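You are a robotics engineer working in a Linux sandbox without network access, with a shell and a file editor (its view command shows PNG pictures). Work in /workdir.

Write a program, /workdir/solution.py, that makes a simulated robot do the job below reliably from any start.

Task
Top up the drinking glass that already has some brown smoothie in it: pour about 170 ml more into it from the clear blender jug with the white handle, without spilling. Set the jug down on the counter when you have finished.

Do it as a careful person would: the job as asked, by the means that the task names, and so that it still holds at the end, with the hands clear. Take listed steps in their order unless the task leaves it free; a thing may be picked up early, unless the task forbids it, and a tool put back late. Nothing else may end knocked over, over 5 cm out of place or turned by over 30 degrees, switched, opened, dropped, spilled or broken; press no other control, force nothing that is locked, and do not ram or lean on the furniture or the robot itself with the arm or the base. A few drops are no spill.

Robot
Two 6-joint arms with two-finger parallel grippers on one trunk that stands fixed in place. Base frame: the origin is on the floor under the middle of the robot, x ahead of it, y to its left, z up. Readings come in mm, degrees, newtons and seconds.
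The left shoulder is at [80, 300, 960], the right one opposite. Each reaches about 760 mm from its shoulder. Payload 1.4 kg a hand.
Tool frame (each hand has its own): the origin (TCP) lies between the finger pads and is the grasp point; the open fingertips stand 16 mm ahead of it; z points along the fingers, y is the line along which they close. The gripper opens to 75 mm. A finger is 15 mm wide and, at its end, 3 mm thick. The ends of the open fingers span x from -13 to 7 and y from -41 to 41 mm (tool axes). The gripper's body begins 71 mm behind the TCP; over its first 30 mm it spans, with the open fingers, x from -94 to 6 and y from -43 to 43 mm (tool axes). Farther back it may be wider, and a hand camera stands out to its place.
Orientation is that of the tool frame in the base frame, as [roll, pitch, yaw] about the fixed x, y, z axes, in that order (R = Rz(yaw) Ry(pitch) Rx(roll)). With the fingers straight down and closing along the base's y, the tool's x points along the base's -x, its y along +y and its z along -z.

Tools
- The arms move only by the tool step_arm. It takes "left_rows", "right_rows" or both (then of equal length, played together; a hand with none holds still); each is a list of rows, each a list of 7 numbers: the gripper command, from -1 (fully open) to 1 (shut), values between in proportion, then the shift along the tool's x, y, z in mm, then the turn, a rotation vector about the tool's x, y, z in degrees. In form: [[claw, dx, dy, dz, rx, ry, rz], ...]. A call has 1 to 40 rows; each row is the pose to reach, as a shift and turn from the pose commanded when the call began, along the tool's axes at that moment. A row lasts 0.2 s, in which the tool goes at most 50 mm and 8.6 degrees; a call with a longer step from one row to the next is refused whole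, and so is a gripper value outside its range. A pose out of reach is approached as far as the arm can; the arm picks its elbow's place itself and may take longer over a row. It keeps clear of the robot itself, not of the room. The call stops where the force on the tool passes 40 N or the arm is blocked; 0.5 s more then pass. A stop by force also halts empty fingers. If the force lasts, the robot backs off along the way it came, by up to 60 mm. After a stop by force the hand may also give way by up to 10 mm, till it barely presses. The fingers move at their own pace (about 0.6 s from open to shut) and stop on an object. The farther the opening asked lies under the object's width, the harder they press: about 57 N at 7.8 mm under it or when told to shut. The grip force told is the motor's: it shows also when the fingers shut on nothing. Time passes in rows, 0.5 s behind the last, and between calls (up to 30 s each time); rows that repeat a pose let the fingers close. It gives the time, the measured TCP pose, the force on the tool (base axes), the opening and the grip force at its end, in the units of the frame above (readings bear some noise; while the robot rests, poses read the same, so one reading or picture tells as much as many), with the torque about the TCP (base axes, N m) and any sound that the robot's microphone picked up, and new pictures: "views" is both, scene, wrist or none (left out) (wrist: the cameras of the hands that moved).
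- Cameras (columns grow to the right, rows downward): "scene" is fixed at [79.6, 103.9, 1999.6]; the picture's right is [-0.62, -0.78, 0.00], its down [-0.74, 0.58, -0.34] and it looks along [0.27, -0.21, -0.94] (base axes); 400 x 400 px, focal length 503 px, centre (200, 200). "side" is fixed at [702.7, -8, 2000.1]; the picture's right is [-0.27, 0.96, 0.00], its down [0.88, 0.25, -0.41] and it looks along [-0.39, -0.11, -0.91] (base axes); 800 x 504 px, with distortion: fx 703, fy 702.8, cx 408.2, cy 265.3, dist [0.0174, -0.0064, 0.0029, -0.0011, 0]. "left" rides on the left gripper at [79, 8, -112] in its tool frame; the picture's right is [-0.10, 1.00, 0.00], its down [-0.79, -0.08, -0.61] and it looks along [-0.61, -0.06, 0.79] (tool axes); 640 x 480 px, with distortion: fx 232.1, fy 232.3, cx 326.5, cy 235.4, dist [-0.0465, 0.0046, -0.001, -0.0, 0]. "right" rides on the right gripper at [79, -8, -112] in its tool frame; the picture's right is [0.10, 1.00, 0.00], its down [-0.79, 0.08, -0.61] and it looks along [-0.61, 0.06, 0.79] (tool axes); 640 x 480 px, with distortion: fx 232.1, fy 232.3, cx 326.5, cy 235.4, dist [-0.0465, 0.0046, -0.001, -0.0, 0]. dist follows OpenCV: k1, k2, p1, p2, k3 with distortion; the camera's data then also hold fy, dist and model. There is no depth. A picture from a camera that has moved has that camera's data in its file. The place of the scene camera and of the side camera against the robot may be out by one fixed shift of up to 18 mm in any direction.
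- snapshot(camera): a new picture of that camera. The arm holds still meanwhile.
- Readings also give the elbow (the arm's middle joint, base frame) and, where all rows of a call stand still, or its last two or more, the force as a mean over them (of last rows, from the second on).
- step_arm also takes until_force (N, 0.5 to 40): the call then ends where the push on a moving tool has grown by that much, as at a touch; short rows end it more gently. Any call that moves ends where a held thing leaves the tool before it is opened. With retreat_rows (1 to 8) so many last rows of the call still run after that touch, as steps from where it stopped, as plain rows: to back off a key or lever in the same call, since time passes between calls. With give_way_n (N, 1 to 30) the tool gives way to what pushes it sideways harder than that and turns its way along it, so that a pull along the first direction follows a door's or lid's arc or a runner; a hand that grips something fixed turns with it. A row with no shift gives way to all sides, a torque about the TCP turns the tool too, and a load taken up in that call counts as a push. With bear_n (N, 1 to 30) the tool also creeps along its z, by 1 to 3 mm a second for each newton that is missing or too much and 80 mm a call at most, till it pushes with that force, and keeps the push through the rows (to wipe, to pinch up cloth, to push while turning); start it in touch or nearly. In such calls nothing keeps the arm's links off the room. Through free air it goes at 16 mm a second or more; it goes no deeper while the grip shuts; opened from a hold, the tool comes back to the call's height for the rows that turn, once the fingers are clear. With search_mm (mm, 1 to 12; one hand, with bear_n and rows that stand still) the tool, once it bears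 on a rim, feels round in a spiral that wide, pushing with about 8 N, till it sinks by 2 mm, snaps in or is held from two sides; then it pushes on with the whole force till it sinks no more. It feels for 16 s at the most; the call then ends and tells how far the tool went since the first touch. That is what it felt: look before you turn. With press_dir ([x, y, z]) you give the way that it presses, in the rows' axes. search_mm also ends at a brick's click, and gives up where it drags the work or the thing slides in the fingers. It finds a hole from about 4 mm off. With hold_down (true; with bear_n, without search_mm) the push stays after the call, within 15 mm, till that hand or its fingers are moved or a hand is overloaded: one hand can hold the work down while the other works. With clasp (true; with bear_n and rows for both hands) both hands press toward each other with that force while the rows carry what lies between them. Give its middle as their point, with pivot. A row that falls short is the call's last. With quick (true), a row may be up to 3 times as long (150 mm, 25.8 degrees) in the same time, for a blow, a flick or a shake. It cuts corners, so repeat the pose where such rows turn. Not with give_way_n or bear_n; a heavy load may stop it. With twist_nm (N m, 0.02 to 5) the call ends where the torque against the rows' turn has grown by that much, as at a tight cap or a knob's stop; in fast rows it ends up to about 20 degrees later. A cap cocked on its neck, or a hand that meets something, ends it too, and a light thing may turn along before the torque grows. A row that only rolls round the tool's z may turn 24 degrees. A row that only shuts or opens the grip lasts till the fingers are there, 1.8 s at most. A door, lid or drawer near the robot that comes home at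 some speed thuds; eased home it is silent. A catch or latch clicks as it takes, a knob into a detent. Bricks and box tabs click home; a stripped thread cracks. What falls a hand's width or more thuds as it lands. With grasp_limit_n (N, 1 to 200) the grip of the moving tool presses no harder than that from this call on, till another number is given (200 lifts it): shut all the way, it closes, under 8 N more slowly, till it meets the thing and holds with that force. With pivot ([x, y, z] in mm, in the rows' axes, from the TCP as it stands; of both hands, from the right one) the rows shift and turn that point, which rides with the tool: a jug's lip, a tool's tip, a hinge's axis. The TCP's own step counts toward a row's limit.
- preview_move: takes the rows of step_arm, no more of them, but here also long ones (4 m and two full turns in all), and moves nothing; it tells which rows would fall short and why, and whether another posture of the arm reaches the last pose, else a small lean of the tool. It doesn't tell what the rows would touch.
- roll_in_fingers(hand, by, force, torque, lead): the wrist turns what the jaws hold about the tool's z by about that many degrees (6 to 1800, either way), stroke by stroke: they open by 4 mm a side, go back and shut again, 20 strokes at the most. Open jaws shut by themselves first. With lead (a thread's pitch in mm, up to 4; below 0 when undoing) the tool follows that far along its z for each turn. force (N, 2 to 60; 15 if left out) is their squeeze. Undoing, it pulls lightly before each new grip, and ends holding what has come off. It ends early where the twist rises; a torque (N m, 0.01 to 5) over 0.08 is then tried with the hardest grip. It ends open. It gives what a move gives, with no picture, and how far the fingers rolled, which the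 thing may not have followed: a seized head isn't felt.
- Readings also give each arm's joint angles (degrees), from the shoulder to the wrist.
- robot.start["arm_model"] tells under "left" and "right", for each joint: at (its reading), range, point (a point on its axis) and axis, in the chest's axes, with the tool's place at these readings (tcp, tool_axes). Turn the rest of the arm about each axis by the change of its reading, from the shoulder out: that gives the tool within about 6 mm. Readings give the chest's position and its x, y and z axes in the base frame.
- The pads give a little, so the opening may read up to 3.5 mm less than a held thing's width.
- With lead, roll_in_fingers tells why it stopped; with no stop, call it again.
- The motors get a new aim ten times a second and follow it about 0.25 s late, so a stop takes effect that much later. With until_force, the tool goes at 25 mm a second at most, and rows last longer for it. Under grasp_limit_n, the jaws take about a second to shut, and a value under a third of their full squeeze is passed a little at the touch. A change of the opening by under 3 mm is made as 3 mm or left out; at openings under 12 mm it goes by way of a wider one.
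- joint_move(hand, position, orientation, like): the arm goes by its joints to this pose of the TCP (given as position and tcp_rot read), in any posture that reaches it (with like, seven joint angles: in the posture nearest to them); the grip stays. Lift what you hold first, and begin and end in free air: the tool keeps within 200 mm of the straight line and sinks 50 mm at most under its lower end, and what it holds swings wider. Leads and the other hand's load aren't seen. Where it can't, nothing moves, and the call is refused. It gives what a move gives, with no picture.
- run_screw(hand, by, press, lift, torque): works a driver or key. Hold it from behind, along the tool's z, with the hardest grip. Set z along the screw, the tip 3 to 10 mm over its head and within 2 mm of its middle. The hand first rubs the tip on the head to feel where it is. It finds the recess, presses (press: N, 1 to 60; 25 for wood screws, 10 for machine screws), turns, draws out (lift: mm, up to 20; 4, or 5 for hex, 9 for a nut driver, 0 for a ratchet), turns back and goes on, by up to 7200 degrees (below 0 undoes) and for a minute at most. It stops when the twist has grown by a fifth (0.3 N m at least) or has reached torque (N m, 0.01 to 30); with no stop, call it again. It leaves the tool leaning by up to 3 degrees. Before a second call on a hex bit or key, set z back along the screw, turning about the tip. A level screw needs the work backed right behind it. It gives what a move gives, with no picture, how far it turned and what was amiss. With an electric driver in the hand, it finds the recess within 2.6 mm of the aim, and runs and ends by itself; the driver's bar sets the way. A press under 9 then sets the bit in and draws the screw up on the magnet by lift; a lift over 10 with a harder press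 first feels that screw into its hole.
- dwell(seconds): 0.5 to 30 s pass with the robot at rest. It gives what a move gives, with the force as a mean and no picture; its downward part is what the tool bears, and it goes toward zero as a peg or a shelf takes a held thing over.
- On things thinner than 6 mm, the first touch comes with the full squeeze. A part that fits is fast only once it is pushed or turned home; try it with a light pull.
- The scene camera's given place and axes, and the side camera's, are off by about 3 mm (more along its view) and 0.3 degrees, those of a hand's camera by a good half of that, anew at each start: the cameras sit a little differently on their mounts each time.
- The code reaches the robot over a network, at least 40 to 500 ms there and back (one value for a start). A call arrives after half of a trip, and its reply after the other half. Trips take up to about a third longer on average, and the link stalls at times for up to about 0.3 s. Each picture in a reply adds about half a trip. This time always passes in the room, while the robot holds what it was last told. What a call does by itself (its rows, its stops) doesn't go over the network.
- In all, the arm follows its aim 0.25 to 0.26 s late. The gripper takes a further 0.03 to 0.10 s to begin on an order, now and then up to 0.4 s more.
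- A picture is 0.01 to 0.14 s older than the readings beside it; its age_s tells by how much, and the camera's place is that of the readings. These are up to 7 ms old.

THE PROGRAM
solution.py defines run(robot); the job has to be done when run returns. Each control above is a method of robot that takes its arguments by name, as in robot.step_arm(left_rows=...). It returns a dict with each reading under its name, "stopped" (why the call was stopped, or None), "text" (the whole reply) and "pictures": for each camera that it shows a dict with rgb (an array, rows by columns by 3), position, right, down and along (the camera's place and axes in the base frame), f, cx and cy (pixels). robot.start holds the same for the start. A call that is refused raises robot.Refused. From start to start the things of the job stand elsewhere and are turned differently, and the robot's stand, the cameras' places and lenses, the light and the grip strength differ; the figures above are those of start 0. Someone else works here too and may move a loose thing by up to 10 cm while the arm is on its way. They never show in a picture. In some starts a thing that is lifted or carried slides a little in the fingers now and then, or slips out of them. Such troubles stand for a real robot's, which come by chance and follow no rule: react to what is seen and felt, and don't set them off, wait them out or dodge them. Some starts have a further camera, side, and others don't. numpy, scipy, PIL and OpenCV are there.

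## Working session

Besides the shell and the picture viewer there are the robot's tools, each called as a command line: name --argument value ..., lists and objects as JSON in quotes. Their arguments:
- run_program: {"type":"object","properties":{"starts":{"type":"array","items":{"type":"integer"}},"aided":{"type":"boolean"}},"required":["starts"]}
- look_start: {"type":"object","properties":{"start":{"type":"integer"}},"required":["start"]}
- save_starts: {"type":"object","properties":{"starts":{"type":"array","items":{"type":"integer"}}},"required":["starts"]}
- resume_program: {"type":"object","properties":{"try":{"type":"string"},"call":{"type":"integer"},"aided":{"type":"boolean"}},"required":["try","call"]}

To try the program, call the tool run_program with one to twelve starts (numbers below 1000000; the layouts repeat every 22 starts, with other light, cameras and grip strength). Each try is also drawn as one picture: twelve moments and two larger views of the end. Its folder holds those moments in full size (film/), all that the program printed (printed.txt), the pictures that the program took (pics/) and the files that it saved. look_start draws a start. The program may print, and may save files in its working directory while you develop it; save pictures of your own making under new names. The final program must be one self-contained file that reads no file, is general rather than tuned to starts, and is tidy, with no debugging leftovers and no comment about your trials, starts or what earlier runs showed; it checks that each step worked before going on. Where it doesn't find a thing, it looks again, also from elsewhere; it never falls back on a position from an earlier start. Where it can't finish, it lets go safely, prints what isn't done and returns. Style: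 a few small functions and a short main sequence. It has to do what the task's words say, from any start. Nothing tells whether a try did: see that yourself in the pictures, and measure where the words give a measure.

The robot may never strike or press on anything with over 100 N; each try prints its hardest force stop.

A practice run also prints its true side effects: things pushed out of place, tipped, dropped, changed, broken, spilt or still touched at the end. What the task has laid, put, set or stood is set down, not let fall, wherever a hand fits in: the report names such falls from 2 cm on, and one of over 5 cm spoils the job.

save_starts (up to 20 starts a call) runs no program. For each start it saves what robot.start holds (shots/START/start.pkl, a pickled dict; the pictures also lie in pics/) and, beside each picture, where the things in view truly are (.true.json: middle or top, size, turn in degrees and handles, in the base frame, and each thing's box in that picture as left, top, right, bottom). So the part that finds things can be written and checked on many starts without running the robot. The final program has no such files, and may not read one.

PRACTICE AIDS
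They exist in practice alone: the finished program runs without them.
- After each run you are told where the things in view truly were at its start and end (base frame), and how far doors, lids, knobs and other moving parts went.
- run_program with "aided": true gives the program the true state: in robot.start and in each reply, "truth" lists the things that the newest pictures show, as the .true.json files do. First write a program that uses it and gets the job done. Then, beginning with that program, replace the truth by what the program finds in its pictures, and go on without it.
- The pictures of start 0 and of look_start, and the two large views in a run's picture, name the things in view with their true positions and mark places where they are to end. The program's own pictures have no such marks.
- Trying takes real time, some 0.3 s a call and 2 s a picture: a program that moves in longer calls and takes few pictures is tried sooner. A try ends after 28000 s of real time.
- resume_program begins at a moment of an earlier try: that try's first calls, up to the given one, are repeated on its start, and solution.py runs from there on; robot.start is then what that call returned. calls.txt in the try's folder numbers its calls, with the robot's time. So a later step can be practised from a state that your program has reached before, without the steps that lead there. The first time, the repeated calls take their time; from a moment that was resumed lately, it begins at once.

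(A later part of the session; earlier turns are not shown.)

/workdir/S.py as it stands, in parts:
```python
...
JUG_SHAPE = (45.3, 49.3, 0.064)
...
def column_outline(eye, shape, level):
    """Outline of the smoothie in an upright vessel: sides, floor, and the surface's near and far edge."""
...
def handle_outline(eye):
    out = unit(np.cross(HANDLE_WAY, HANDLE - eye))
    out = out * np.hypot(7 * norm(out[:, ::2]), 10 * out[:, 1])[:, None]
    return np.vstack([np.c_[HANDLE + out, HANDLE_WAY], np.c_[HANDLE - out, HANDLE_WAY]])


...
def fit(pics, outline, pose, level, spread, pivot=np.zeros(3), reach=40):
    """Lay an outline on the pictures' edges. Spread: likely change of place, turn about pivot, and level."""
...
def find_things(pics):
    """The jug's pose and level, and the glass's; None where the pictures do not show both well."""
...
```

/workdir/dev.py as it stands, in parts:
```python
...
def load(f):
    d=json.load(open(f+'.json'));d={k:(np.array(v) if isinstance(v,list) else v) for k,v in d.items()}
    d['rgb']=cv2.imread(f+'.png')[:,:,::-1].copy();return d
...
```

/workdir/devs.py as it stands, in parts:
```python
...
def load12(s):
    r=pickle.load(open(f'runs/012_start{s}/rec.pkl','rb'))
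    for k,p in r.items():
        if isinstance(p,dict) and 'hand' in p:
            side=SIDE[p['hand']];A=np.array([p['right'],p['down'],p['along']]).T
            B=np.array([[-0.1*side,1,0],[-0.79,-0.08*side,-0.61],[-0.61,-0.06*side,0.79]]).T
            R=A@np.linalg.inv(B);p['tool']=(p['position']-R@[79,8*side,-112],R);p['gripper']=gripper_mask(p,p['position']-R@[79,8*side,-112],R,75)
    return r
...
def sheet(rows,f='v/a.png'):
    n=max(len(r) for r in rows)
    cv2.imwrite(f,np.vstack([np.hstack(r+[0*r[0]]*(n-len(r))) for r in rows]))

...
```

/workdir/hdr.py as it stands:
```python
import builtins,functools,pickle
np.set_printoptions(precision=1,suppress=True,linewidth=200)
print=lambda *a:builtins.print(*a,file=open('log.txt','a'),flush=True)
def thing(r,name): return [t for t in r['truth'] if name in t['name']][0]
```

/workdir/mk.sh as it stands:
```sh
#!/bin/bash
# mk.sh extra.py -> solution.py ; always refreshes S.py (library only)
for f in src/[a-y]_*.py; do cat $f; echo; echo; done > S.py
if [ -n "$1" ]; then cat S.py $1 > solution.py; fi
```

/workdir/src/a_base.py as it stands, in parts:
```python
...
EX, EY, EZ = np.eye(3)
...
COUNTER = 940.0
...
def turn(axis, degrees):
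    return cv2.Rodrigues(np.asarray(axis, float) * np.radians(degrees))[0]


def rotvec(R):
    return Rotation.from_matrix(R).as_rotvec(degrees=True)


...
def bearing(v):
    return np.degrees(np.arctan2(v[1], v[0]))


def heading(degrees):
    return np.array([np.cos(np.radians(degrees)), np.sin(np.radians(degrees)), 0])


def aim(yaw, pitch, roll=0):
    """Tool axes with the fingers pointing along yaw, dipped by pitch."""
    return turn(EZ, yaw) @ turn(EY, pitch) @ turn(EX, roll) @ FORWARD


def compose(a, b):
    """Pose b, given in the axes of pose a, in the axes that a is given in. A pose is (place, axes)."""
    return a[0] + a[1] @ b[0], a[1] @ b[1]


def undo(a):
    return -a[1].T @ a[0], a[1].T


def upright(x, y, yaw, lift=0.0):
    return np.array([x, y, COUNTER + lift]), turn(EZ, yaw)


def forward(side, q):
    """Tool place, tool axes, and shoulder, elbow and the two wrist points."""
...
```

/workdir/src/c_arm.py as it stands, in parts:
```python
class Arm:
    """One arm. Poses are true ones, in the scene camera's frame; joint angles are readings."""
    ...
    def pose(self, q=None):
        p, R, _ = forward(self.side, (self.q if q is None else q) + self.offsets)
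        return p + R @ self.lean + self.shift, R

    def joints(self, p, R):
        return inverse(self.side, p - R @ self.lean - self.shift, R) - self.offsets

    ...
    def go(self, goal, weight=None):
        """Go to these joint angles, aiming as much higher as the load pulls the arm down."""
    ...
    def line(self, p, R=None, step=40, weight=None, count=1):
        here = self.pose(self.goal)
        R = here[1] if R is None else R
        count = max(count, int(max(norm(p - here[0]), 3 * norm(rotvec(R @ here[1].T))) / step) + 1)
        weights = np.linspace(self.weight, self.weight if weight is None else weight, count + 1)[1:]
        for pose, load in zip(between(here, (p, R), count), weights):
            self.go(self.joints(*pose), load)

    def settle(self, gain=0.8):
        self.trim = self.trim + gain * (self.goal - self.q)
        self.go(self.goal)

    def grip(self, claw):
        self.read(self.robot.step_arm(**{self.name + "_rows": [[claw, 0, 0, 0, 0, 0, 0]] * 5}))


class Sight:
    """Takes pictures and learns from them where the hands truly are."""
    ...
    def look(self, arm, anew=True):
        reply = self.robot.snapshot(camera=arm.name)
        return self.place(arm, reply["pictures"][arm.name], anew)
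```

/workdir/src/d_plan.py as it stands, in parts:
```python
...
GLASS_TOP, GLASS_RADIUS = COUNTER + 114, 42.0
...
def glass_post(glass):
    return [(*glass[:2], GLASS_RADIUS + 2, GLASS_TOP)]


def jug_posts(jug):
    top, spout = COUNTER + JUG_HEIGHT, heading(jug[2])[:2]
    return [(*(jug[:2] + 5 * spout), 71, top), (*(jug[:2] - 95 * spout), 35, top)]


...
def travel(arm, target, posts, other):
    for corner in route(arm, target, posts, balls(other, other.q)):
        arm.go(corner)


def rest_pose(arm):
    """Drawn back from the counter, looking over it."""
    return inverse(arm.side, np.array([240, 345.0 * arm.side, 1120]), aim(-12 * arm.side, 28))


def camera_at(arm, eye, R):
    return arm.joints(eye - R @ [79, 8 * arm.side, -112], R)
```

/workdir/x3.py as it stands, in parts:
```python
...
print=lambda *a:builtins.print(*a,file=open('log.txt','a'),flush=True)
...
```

View /workdir/start0/pics/000_side.png

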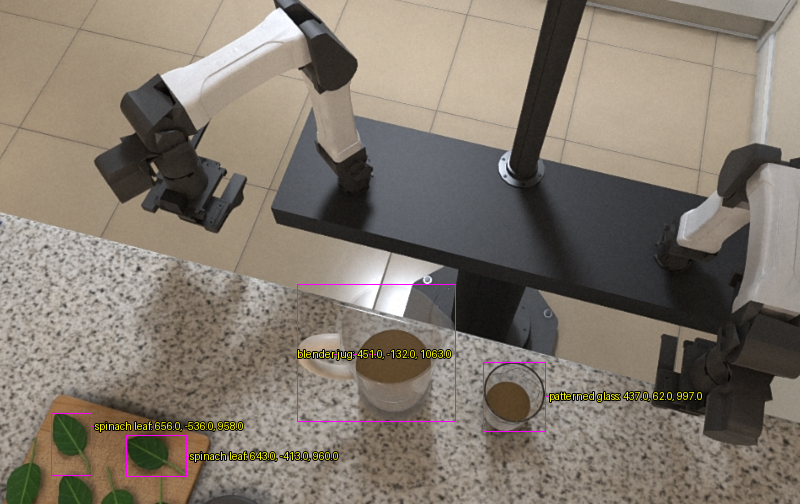

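```bash
cd /workdir && cat runs/023_start15/log.txt | head -40; ls runs/023_start15; cat shots/0/pics/000_scene.true.json; python3 - <<'E'
import json
for s in range(22):
    T=json.load(open(f'shots/{s}/pics/000_scene.true.json'))['things']
    j=[t for t in T if 'jug' in t['name']][0];g=[t for t in T if 'patterned' in t['name']][0]
    print(s,j['centre'],j['yaw'],g['centre'],len(T))
E
```

```text
2.0 [ 0.4  0.2 -0.2  1.4  0.6 -0.9]
3.5 [ 0.5  0.1 -0.3 -1.1  1.2  1.1]
== 178 3 10 0
    shut grip shift [ 1.1 -2.7 -1.9] jug turn [ 0.2 -2.5  1.2] 0.46
   shut 18.3 yaw 85.0 tilt 1 [559.0, -157.0, 1063.0] 938.0 gap 17.1 lag 5 err [ 0.1 -1.8 -0.8]
    lift grip shift [ 0.9 -1.1 -1.9] jug turn [ 0.4 -1.6  2.4] 0.46
   lift 6.4 yaw 85.0 tilt 2 [560.0, -156.0, 1098.0] 971.0 gap 17.1 lag 118 err [0.3 0.1 1.7]
   yaw-35 2.0 yaw 48.0 tilt 2 [545.0, -154.0, 1089.0] 963.0 gap 17.1 lag 79 err [-0.  -2.3 -8.3]
   -36 1.2 yaw 47.0 tilt 2 [545.0, -154.0, 1093.0] 968.0 gap 17.1 lag 70 err [ 0.4 -2.  -0.8]
   -35 1.2 yaw 48.0 tilt 2 [547.0, -150.0, 1095.0] 970.0 gap 17.1 lag 71 err [2.3 0.5 0.3]
   level 3.5 yaw 82.0 tilt 1 [563.0, -155.0, 1083.0] 957.0 gap 17.1 lag 129 err [ 4.3  1.  -9.1]
    tilt grip shift [ 0.9 -2.1 -3.2] jug turn [ 0.7 -1.9  3.5] 0.38
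   tilt 6.3 yaw 82.0 tilt 49 [569.0, -94.0, 1115.0] 955.0 gap 17.1 lag 80 err [ 0.7 -0.8  0.1]
    back grip shift [ 1.1 -0.3 -2.6] jug turn [ 0.9 -1.5  2.9] 0.46
   back 6.6 yaw 82.0 tilt 2 [564.0, -155.0, 1098.0] 970.0 gap 17.1 lag 127 err [1.8 1.2 4.8]
   low 2.7 yaw 85.0 tilt 2 [553.0, -146.0, 1068.0] 942.0 gap 17.1 lag 130 err [ 0.2 -0.2  0.7]
   down 5.8 yaw 85.0 tilt 3 [554.0, -146.0, 1064.0] 936.0 gap 17.1 lag 4 err [ 1.1 -1.1  3.6]
   out 4.3 yaw 84.0 tilt 0 [559.0, -141.0, 1063.0] 940.0 gap 47.1 lag 6 err [3.2 0.3 5.1]
== 178 5 0 0
    shut grip shift [ 0.5 -4.8 -1.5] jug turn [ 3.3 -2.1  1.5] 0.43
   shut 12.6 yaw 83.0 tilt 3 [560.0, -146.0, 1064.0] 935.0 gap 16.2 lag 6 err [ 0.3 -5.4 -0.4]
    lift grip shift [ 0.4 -5.6 -2. ] jug turn [ 4.2 -1.4  0.7] 0.42
   lift 6.3 yaw 84.0 tilt 5 [562.0, -139.0, 1094.0] 961.0 gap 16.2 lag 140 err [ 2.  -1.7 -4.3]
   level 1.7 yaw 84.0 tilt 4 [566.0, -137.0, 1108.0] 977.0 gap 16.2 lag 125 err [-3.  -1.2 12. ]
    tilt grip shift [ 0.3 -6.8 -3.8] jug turn [ 2.8 -1.   0.2] 0.35
   tilt 6.1 yaw 84.0 tilt 48 [573.0, -76.0, 1116.0] 956.0 gap 16.2 lag 100 err [-1.8 -2.1  1. ]
    back grip shift [ 0.4 -5.4 -1.7] jug turn [ 4.6 -1.7  0.2] 0.42
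   back 6.7 yaw 84.0 tilt 3 [568.0, -132.0, 1095.0] 966.0 gap 16.2 lag 138 err [ 0.6  1.4 -0.1]
   low 2.7 yaw 87.0 tilt 3 [550.0, -143.0, 1070.0] 941.0 gap 16.2 lag 136 err [0.1 0.9 0.7]
   down 5.8 yaw 87.0 tilt 4 [548.0, -144.0, 1065.0] 935.0 gap 16.2 lag 3 err [-1.6  1.6  2.5]
   out 4.4 yaw 85.0 tilt 0 [554.0, -137.0, 1063.0] 940.0 gap 47.4 lag 5 err [ 2.5 -0.2  3.9]
== 178 0 20 0
    shut grip shift [ 2.4  1.  -1.5] jug turn [ 0.6 -2.8 -0.7] 0.41
   shut 13.7 yaw 84.0 tilt 2 [556.0, -139.0, 1063.0] 937.0 gap 17.1 lag 6 err [-0.4 -1.6 -0.8]
    lift grip shift [1.  3.1 0.3] jug turn [ 1.2 -2.8 -0.7] 0.43
   lift 6.4 yaw 84.0 tilt 3 [559.0, -137.0, 1100.0] 971.0 gap 17.1 lag 111 err [ 0.5 -1.2  3.1]
   level 1.6 yaw 84.0 tilt 1 [558.0, -140.0, 1095.0] 972.0 gap 17.1 lag 111 err [ 1.8 -1.9  2.4]
    tilt grip shift [ 0.3  4.9 -0.1] jug turn [ 3.6 -3.4 -1.8] 0.32
   tilt 6.7 yaw 90.0 tilt 54 [558.0, -77.0, 1076.0] 918.0 gap 17.1 lag 63 err [  7.9   4.3 -35.1]
    back grip shift [1.2 3.3 0.7] jug turn [ 1.6 -2.7 -0.7] 0.42
calls.txt
film
film.png
log.txt
pics
printed.txt
rec.pkl
solution.py
{"time_s": 0.0, "things": [{"name": "blender jug", "centre": [451.0, -132.0, 1063.0], "size": [205.0, 132.0, 245.0], "yaw": 111.0, "tilt": 0, "foot_top_z": [940.0, 1185.0], "handles": [[484.0, -216.0, 1117.0]], "box": [129, 98, 203, 212]}, {"name": "patterned glass", "centre": [437.0, 62.0, 997.0], "size": [84.0, 83.0, 114.0], "yaw": 128.0, "tilt": 0, "foot_top_z": [940.0, 1054.0], "box": [80, 201, 126, 250]}, {"name": "top left drawer", "centre": [574.0, 445.0, 813.0], "handles": [[330.0, 445.0, 832.0]], "moves": "slides", "axis": [-1.0, 0.0, 0.0], "now": 0.0, "shut_open": [0.0, 475.0], "box": [28, 361, 44, 375]}, {"name": "pulse button", "centre": [603.0, 540.0, 986.0], "handles":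 [[599.0, 540.0, 986.0]], "moves": "slides", "axis": [1.0, 0.0, 0.0], "now": -0.0, "shut_open": [0.0, 4.0]}, {"name": "blender speed dial", "centre": [597.0, 600.0, 993.0], "handles": [[593.0, 600.0, 993.0]], "moves": "turns", "axis": [1.0, 0.0, 0.0], "pivot": [606.0, 600.0, 993.0], "now": 0.0, "shut_open": [0.0, 135.0]}, {"name": "spinach leaf", "centre": [643.0, -413.0, 960.0], "size": [105.0, 44.0, 9.0], "yaw": -101.0, "tilt": 1, "foot_top_z": [954.0, 965.0], "box": [200, 44, 239, 64]}, {"name": "spinach leaf", "centre": [656.0, -536.0, 958.0], "size": [110.0, 44.0, 5.0], "yaw": -124.0, "tilt": 1, "foot_top_z": [954.0, 962.0], "box": [233, 19, 276, 33]}]}0 [451.0, -132.0, 1063.0] 111.0 [437.0, 62.0, 997.0] 7
1 [455.0, -89.0, 1063.0] -155.0 [515.0, 88.0, 997.0] 6
2 [509.0, -165.0, 1063.0] 91.0 [541.0, 142.0, 997.0] 4
3 [521.0, -297.0, 1063.0] 124.0 [547.0, 56.0, 997.0] 5
4 [522.0, -184.0, 1063.0] -27.0 [685.0, 74.0, 997.0] 5
5 [640.0, -109.0, 1063.0] -102.0 [597.0, 157.0, 997.0] 3
6 [499.0, -85.0, 1063.0] -112.0 [467.0, 123.0, 997.0] 7
7 [583.0, -163.0, 1063.0] 55.0 [698.0, 181.0, 997.0] 4
8 [572.0, -111.0, 1063.0] 115.0 [646.0, 198.0, 997.0] 4
9 [499.0, -82.0, 1063.0] -173.0 [642.0, 155.0, 997.0] 7
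10 [489.0, -174.0, 1063.0] 2.0 [557.0, 82.0, 997.0] 4
11 [435.0, -259.0, 1063.0] -4.0 [638.0, 80.0, 997.0] 8
12 [615.0, -85.0, 1063.0] 15.0 [547.0, 169.0, 997.0] 4
13 [560.0, -232.0, 1063.0] -11.0 [595.0, -14.0, 997.0] 4
14 [594.0, -164.0, 1063.0] -105.0 [587.0, 124.0, 997.0] 4
15 [559.0, -155.0, 1063.0] 85.0 [513.0, 59.0, 997.0] 4
16 [511.0, -63.0, 1063.0] -2.0 [672.0, 222.0, 997.0] 3
17 [554.0, -248.0, 1063.0] 96.0 [562.0, 20.0, 997.0] 5
18 [492.0, -135.0, 1063.0] 74.0 [646.0, 254.0, 997.0] 3
19 [550.0, -117.0, 1063.0] 7.0 [524.0, 96.0, 997.0] 8
20 [484.0, -109.0, 1063.0] 4.0 [556.0, 262.0, 997.0] 7
21 [493.0, -170.0, 1063.0] 82.0 [627.0, 173.0, 997.0] 7
```

```bash
cd /workdir && cat > x7b.py <<'E'
LIP=np.array([75,0,245.])
def pour_pose(g,b,t):
    R=turn(EZ,b)@turn(EY,t);c,s=np.cos(np.radians(t)),np.sin(np.radians(t))
    lip=np.r_[g[:2],max(GLASS_TOP+35,COUNTER+35+245*c-17*s)]-heading(b)*(15+max(0,30-t)*1.5)
    return lip-R@LIP,R
def run(robot):
    L,A=Arm(robot,'left'),Arm(robot,'right');S=Sight(robot,(L,A));rec=[]
    for a,o in ((L,A),(A,L)):
        if a.q[2]>105: a.line(a.pose()[0]+[-30,0,130])
        travel(a,rest_pose(a),[],o)
    pics=[S.look(L),S.look(A),robot.snapshot(camera='scene')['pictures']['scene']]
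    jug,level,glass,depth,*sc=find_things(pics);home=jug;last=[0];print(jug[0],level,glass,depth,sc)
    def truth(tag):
        r=robot.snapshot(camera='scene');t=thing(r,'jug');P=forward(-1,A.q);C=forward(-1,A.command)
        print('  ',tag,round(A.reply['t'],1),'yaw',t['yaw'],'tilt',t['tilt'],t['centre'],t['foot_top_z'][0],'gap',A.gap,'err',A.pose()[0]-A.pose(A.goal)[0],rotvec(A.pose()[1]@A.pose(A.goal)[1].T));return r['truth']
    def ho(eye,l): return np.vstack([handle_outline(eye),column_outline(eye,JUG_SHAPE,l)[:21]])
    posts=jug_posts(np.r_[jug[0][:2],bearing(jug[1][:,0])])+glass_post(glass)
    travel(L,camera_at(L,np.r_[glass[:2],1075]+230*heading(150),aim(-30,10)),posts,A)
    pic=S.look(L);(glass,_),depth,sc=fit([pic],glass_outline,(glass,np.eye(3)),depth,[4,4,1,0,0,0,3]);print('glass',glass,depth,sc,pic['placed'])
    G=np.array([-115.2,0,178]);R=aim(-90,10);grip=(G+3*R[:,2],R)
    A.grip(-0.25)
    for back in (75,45):
        p,R=compose(jug,grip)
        if back==75: travel(A,A.joints(p-back*R[:,2],R),posts,L)
        else: A.line(p-back*R[:,2],R)
        A.settle();pic=S.look(A,False)
        jug,lv,sc=fit([pic],jug_outline,jug,level,[6,6,4,1,1,3,1],G)
    A.line(*compose(jug,grip),step=20);A.settle()
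    def inhand(tag,grip,spread=[5,5,5,3,3,3,0]):
        pic=S.look(A,False);j,lv,sc=fit([pic],ho,compose(pic['tool'],undo(grip)),level,spread,G)
        g=compose(undo(j),pic['tool'])
        print('   ',tag,'grip shift',g[0]-G,'jug turn',rotvec(grip0[1]@g[1].T),round(sc,2));return g
    grip0=grip;A.grip(1);grip=inhand('shut',grip);truth('shut')
    p,R=A.pose(A.goal);com=lambda t:compose(undo(grip),(np.array([0.2*t,0,95+0.3*t]),np.eye(3)))[0];A.centre=com(0)
    A.line(p+[0,0,5],count=3,weight=9);A.line(p+[0,0,40],count=2,weight=10.3)
    A.settle();grip=inhand('lift',grip);truth('lift')
    b=95
    A.line(*compose(pour_pose(glass,b,0),grip));A.settle();truth('by')
    def step(t,settle=False,wait=0):
        A.centre=com(t);A.go(A.joints(*compose(pour_pose(glass,b,t),grip)))
        if settle: A.settle()
        for k in range(1+wait):
            pic=S.look(L,False);pic.pop('colours',None)
            _,d,sc=fit([pic],glass_outline,(glass,np.eye(3)),D[0],[2,2,1,0,0,0,4]);D[0]=d
            T=truth(f'tilt {t} depth {d:.1f} {sc:.2f}');pic.pop('colours',None)
            rec.append((t,pic,T,compose(A.pose(),undo(grip)),A.q.copy(),A.reply))
    D=[depth]
    for t in (10,20,30,40,50,55): step(t,t>45)
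    pic=S.look(A,True);print('loaded registration',pic['placed'],pic['tool'][0]-A.pose()[0],rotvec(pic['tool'][1]@A.pose()[1].T));pic.pop('colours',None);rec.append((55,pic,None,compose(A.pose(),undo(grip)),A.q.copy(),A.reply))
    t=56
    while D[0]<80 and t<85:
        t+=1.5;step(t,wait=1)
    for t in (t-8,50,40,30,20,10,0): step(t)
    A.settle();grip=inhand('back',grip);truth('back')
    jug=upright(*home[0][:2],bearing(home[1][:,0]))
    p,R=compose(jug,grip)
    A.line(p+[0,0,35],R);A.settle();A.line(p+[0,0,12],R);A.settle();truth('low')
    A.line(p,R,step=5);A.trim*=0
    A.line(p,R,count=3,weight=0);truth('down')
    A.grip(-0.25);A.line(p-75*R[:,2],R);print(truth('out'))
    pickle.dump(rec,open('rec.pkl','wb'))
E
cat hdr.py x7b.py > x7.py; ./mk.sh x7.py
```

```text
(no output)
```

run_program --starts '[0]' --aided true

```text
start 0: the program ran to its end; ended at 91 s after 165 calls; force stops 0; side effects: none; picture: runs/024_start0/film.png
truly, at the start (base frame, mm): blender jug middle [451.0, -132.0, 1063.0], turned 111.0 degrees; patterned glass middle [437.0, 62.0, 997.0], turned 128.0 degrees; top left drawer middle [574.0, 445.0, 813.0], slid to 0.0 (shut 0.0, open 475.0); pulse button middle [603.0, 540.0, 986.0], slid to -0.0 (shut 0.0, open 4.0); blender speed dial middle [597.0, 600.0, 993.0], turned to 0.0 degrees (shut 0.0, open 135.0); spinach leaf middle [643.0, -413.0, 960.0], turned -101.0 degrees; spinach leaf middle [656.0, -536.0, 958.0], turned -124.0 degrees
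truly, at the end (base frame, mm): blender jug middle [454.0, -106.0, 1063.0], turned 105.0 degrees; patterned glass middle [437.0, 62.0, 997.0], turned 128.0 degrees; spinach leaf middle [643.0, -413.0, 960.0], turned -101.0 degrees; blender lid middle [730.0, -270.0, 964.0], turned -90.0 degrees; spinach leaf middle [718.0, -374.0, 959.0], turned 21.0 degrees; wooden board middle [685.0, -472.0, 948.0], turned -90.0 degrees; spinach leaf middle [717.0, -441.0, 959.0], turned 38.0 degrees; spinach leaf middle [656.0, -536.0, 958.0], turned -124.0 degrees; spinach leaf middle [734.0, -488.0, 960.0], turned -128.0 degrees
truly, parts that move: top left drawer slides from 0 (shut) to 475 (open) mm: 0 at the start, 0 to 0 on the way, 0 at the end; pulse button slides from 0 (shut) to 4 (open) mm: -0 at the start, -0 to -0 on the way, -0 at the end; blender speed dial turns from 0 (shut) to 135 (open) degrees: 0 at the start, 0 to 0 on the way, 0 at the end
```

```bash
cd /workdir && cut -c1-200 runs/024_start0/log.txt
```

```text
[442.7 -98.9 940. ] 100.6771259796338 [434.8  70.7 940. ] 42.21993338566394 [np.float64(0.3838373054153772), np.float64(0.4466623336476053)]
glass [438.9  74.9 941.3] 42.599478099629714 0.14260511379524826 False
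    shut grip shift [ 0.8 -2.6 -4. ] jug turn [ 2.2 -1.7  3. ] 0.4
   shut 19.6 yaw 108.0 tilt 4 [455.0, -131.0, 1065.0] 934.0 gap 16.3 err [ 2.  -1.7 -1.4] [-1.6 -0.5 -0.3]
    lift grip shift [ 1.  -0.9 -5.2] jug turn [ 3.5 -0.5  3.9] 0.38
   lift 25.4 yaw 109.0 tilt 5 [453.0, -127.0, 1109.0] 977.0 gap 16.3 err [0.8 0.8 3.8] [ 0.2 -1.1  0.2]
   by 28.7 yaw 90.0 tilt 3 [459.0, -78.0, 1094.0] 965.0 gap 16.3 err [ 1.6  1.2 -0.4] [-0.   0.2  0.1]
   tilt 10 depth 50.0 0.17 29.8 yaw 89.0 tilt 7 [455.0, -88.0, 1106.0] 971.0 gap 16.3 err [-3.1 -4.2 -1.9] [ 0.1  0.2 -0.4]
   tilt 20 depth 50.2 0.17 31.2 yaw 89.0 tilt 16 [456.0, -87.0, 1117.0] 967.0 gap 16.3 err [-3.2 -4.1  0.7] [ 0.4 -0.3 -0.3]
   tilt 30 depth 50.3 0.16 32.6 yaw 89.0 tilt 27 [453.0, -85.0, 1116.0] 958.0 gap 16.3 err [-3.4 -4.5 -2.1] [0.1 0.3 0. ]
   tilt 40 depth 49.8 0.21 34.1 yaw 89.0 tilt 37 [453.0, -94.0, 1113.0] 950.0 gap 16.3 err [-3.5 -5.2 -4.4] [-0.7  1.  -0.3]
   tilt 50 depth 50.2 0.15 36.3 yaw 87.0 tilt 47 [457.0, -91.0, 1113.0] 949.0 gap 16.3 err [-1.4 -0.6 -0. ] [ 0.1 -0.1 -0.1]
   tilt 55 depth 50.5 0.14 38.6 yaw 86.0 tilt 51 [458.0, -90.0, 1111.0] 949.0 gap 16.3 err [ 0.1 -0.   2.3] [ 0.3 -0.3 -0. ]
loaded registration True [-7.3 16.1  0.7] [-0.9 -0.2  0.1]
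   tilt 57.5 depth 50.0 0.16 40.5 yaw 85.0 tilt 54 [458.0, -89.0, 1110.0] 949.0 gap 16.3 err [0.1 0.2 3. ] [ 0.5 -0.4 -0.2]
   tilt 57.5 depth 50.1 0.16 40.5 yaw 85.0 tilt 54 [458.0, -89.0, 1110.0] 949.0 gap 16.3 err [0.1 0.2 3. ] [ 0.5 -0.4 -0.2]
   tilt 59.0 depth 50.4 0.15 42.2 yaw 85.0 tilt 55 [457.0, -89.0, 1109.0] 950.0 gap 16.3 err [-0.4  0.5  1.7] [ 0.2 -0.3  0.2]
   tilt 59.0 depth 50.2 0.17 42.2 yaw 85.0 tilt 55 [457.0, -89.0, 1109.0] 950.0 gap 16.3 err [-0.4  0.5  1.7] [ 0.2 -0.3  0.2]
   tilt 60.5 depth 50.3 0.16 44.0 yaw 85.0 tilt 58 [456.0, -89.0, 1105.0] 948.0 gap 16.3 err [-0.1  0.3 -6.3] [-0.6  0.4 -0.1]
   tilt 60.5 depth 50.0 0.17 44.0 yaw 85.0 tilt 58 [456.0, -89.0, 1105.0] 948.0 gap 16.3 err [-0.1  0.3 -6.3] [-0.6  0.4 -0.1]
   tilt 62.0 depth 50.1 0.17 45.8 yaw 85.0 tilt 59 [456.0, -87.0, 1109.0] 953.0 gap 16.3 err [-0.7  0.7 -6.8] [-0.4  0.4  0.4]
   tilt 62.0 depth 50.0 0.17 45.8 yaw 85.0 tilt 59 [456.0, -87.0, 1109.0] 953.0 gap 16.3 err [-0.7  0.7 -6.8] [-0.4  0.4  0.4]
   tilt 63.5 depth 49.9 0.16 47.6 yaw 84.0 tilt 60 [456.0, -86.0, 1113.0] 957.0 gap 16.3 err [-0.1  0.7 -6.8] [-0.3  0.4  0. ]
   tilt 63.5 depth 50.1 0.16 47.6 yaw 84.0 tilt 60 [456.0, -86.0, 1113.0] 957.0 gap 16.3 err [-0.1  0.7 -6.8] [-0.3  0.4  0. ]
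   tilt 65.0 depth 50.0 0.16 49.4 yaw 84.0 tilt 61 [456.0, -86.0, 1117.0] 963.0 gap 16.3 err [-0.3 -0.  -6. ] [-0.1  0.2  0.2]
   tilt 65.0 depth 50.0 0.17 49.4 yaw 84.0 tilt 61 [456.0, -86.0, 1117.0] 963.0 gap 16.3 err [-0.3 -0.  -6. ] [-0.1  0.2  0.2]
   tilt 66.5 depth 50.0 0.16 51.2 yaw 83.0 tilt 63 [456.0, -85.0, 1121.0] 968.0 gap 16.3 err [ 0.3  0.3 -6.6] [-0.4  0.3  0.1]
   tilt 66.5 depth 50.0 0.16 51.2 yaw 83.0 tilt 63 [456.0, -85.0, 1121.0] 969.0 gap 16.3 err [ 0.3  0.3 -6.6] [-0.4  0.3  0.1]
   tilt 68.0 depth 50.2 0.17 53.1 yaw 83.0 tilt 65 [455.0, -84.0, 1123.0] 973.0 gap 16.3 err [-0.2  1.2 -7.6] [-0.8  0.4  0.3]
   tilt 68.0 depth 50.0 0.17 53.1 yaw 83.0 tilt 65 [455.0, -84.0, 1123.0] 973.0 gap 16.3 err [-0.2  1.2 -7.6] [-0.8  0.4  0.3]
   tilt 69.5 depth 50.0 0.18 54.9 yaw 82.0 tilt 67 [455.0, -83.0, 1128.0] 981.0 gap 16.3 err [ 0.1  0.6 -6.3] [-0.8  0.5 -0.2]
   tilt 69.5 depth 50.1 0.17 54.9 yaw 82.0 tilt 67 [455.0, -83.0, 1128.0] 981.0 gap 16.3 err [ 0.1  0.6 -6.3] [-0.8  0.5 -0.2]
   tilt 71.0 depth 50.1 0.17 56.7 yaw 81.0 tilt 68 [454.0, -81.0, 1133.0] 986.0 gap 16.3 err [-0.1 -0.  -6.9] [-0.7  0.3  0.1]
   tilt 71.0 depth 51.9 0.19 56.7 yaw 81.0 tilt 68 [454.0, -81.0, 1132.0] 986.0 gap 16.3 err [-0.1 -0.  -6.9] [-0.7  0.3  0.1]
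   tilt 72.5 depth 52.6 0.15 58.6 yaw 80.0 tilt 69 [454.0, -80.0, 1137.0] 992.0 gap 16.3 err [-0.1  0.8 -5.7] [-0.7  0.3 -0.1]
   tilt 72.5 depth 53.4 0.13 58.6 yaw 80.0 tilt 69 [454.0, -80.0, 1137.0] 992.0 gap 16.3 err [-0.1  0.8 -5.7] [-0.7  0.3 -0.1]
   tilt 74.0 depth 60.3 0.21 60.4 yaw 78.0 tilt 71 [454.0, -78.0, 1142.0] 999.0 gap 16.3 err [-0.1 -0.2 -4.9] [-0.7  0.1 -0.2]
   tilt 74.0 depth 62.9 0.22 60.4 yaw 78.0 tilt 71 [454.0, -78.0, 1142.0] 999.0 gap 16.3 err [-0.1 -0.2 -4.9] [-0.7  0.1 -0.2]
   tilt 75.5 depth 67.9 0.25 62.2 yaw 77.0 tilt 72 [454.0, -78.0, 1147.0] 1006.0 gap 16.3 err [-1.2 -0.9 -2.1] [-0.5 -0.1  0.1]
   tilt 75.5 depth 71.2 0.33 62.2 yaw 77.0 tilt 72 [454.0, -78.0, 1147.0] 1006.0 gap 16.3 err [-1.2 -0.9 -2.1] [-0.5 -0.1  0.1]
   tilt 77.0 depth 77.6 0.36 64.1 yaw 75.0 tilt 74 [453.0, -75.0, 1152.0] 1014.0 gap 16.0 err [-1.  -0.8 -1.3] [-0.4 -0.2 -0.2]
   tilt 77.0 depth 80.7 0.31 64.1 yaw 75.0 tilt 74 [453.0, -75.0, 1152.0] 1014.0 gap 16.0 err [-1.  -0.8 -1.3] [-0.4 -0.2 -0.2]
   tilt 69.0 depth 86.0 0.32 65.9 yaw 80.0 tilt 66 [456.0, -75.0, 1133.0] 983.0 gap 16.0 err [ 1.1  6.1 -0.1] [-0.2 -0.6 -0.3]
   tilt 50 depth 86.1 0.36 67.4 yaw 84.0 tilt 45 [463.0, -84.0, 1121.0] 956.0 gap 16.0 err [2.4 2.6 8.4] [ 1.4 -2.2 -0.9]
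   tilt 40 depth 88.5 0.35 68.8 yaw 87.0 tilt 36 [463.0, -77.0, 1124.0] 959.0 gap 16.0 err [3.8 5.9 6.9] [ 1.6 -2.5 -0.2]
   tilt 30 depth 87.0 0.33 70.2 yaw 88.0 tilt 25 [464.0, -69.0, 1131.0] 971.0 gap 16.0 err [ 4.1  5.9 10.6] [ 2.3 -2.6 -0.3]
   tilt 20 depth 85.0 0.34 71.6 yaw 89.0 tilt 16 [466.0, -74.0, 1127.0] 978.0 gap 16.3 err [ 5.2  5.6 10.2] [ 1.6 -2.7 -0.2]
   tilt 10 depth 84.9 0.35 73.0 yaw 90.0 tilt 6 [465.0, -75.0, 1117.0] 982.0 gap 16.3 err [4.6 5.8 7.8] [ 1.3 -1.9 -0.2]
   tilt 0 depth 84.9 0.35 74.4 yaw 90.0 tilt 5 [464.0, -71.0, 1105.0] 972.0 gap 16.3 err [5.3 5.8 8.4] [ 1.5 -1.9  0.1]
    back grip shift [ 2.  -1.8 -4.9] jug turn [ 3.8 -1.   3.4] 0.39
   back 75.7 yaw 90.0 tilt 5 [460.0, -76.0, 1104.0] 972.0 gap 16.3 err [1.6 0.9 7.2] [ 1.2 -1.5  0. ]
   low 80.8 yaw 106.0 tilt 4 [456.0, -114.0, 1076.0] 946.0 gap 16.3 err [0.6 1.4 3.2] [ 0.1 -0.5  0.5]
   down 86.2 yaw 106.0 tilt 4 [455.0, -113.0, 1064.0] 935.0 gap 16.3 err [-0.3  2.9  1.2] [-0.3 -0.1  0.7]
   out 90.2 yaw 105.0 tilt 0 [454.0, -106.0, 1063.0] 940.0 gap 47.4 err [2.5 0.2 7. ] [-0.  -1.2 -0.1]
[{'name': 'blender jug', 'centre': [454.0, -106.0, 1063.0], 'size': [205.0, 132.0, 245.0], 'yaw': 105.0, 'tilt': 0, 'foot_top_z': [940.0, 1185.0], 'handles': [[478.0, -194.0, 1117.0]]}, {'name': 'patt
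```

View /workdir/runs/024_start0/film.png

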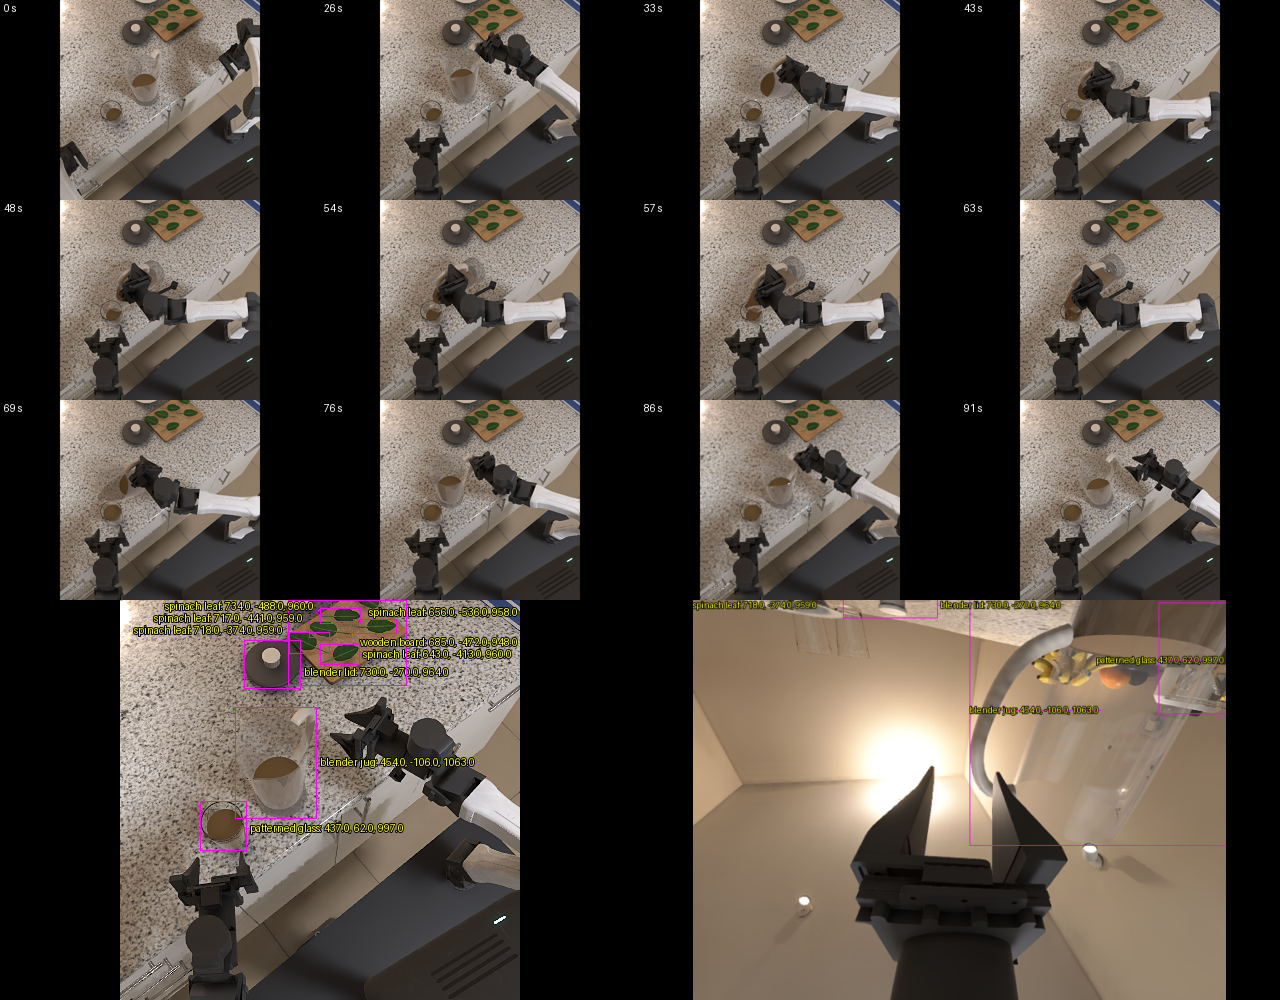

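```bash
cd /workdir && cat > p9.py <<'E'
from devs import *
import sys
rec=pickle.load(open(sys.argv[1]+'/rec.pkl','rb'))
ims=[]
for i in map(int,sys.argv[2:]):
    t,pic,T,j,q,r=rec[i];im=np.ascontiguousarray(pic['rgb'][:340,:,::-1][::-1,::-1]);cv2.putText(im,f'{i} {t}',(10,30),0,0.8,(0,0,255),2);ims.append(im)
sheet([ims[i:i+2] for i in range(0,len(ims),2)])
E
python3 p9.py runs/024_start0 5 6 25 29 33 36
```

```text
(no output)
```

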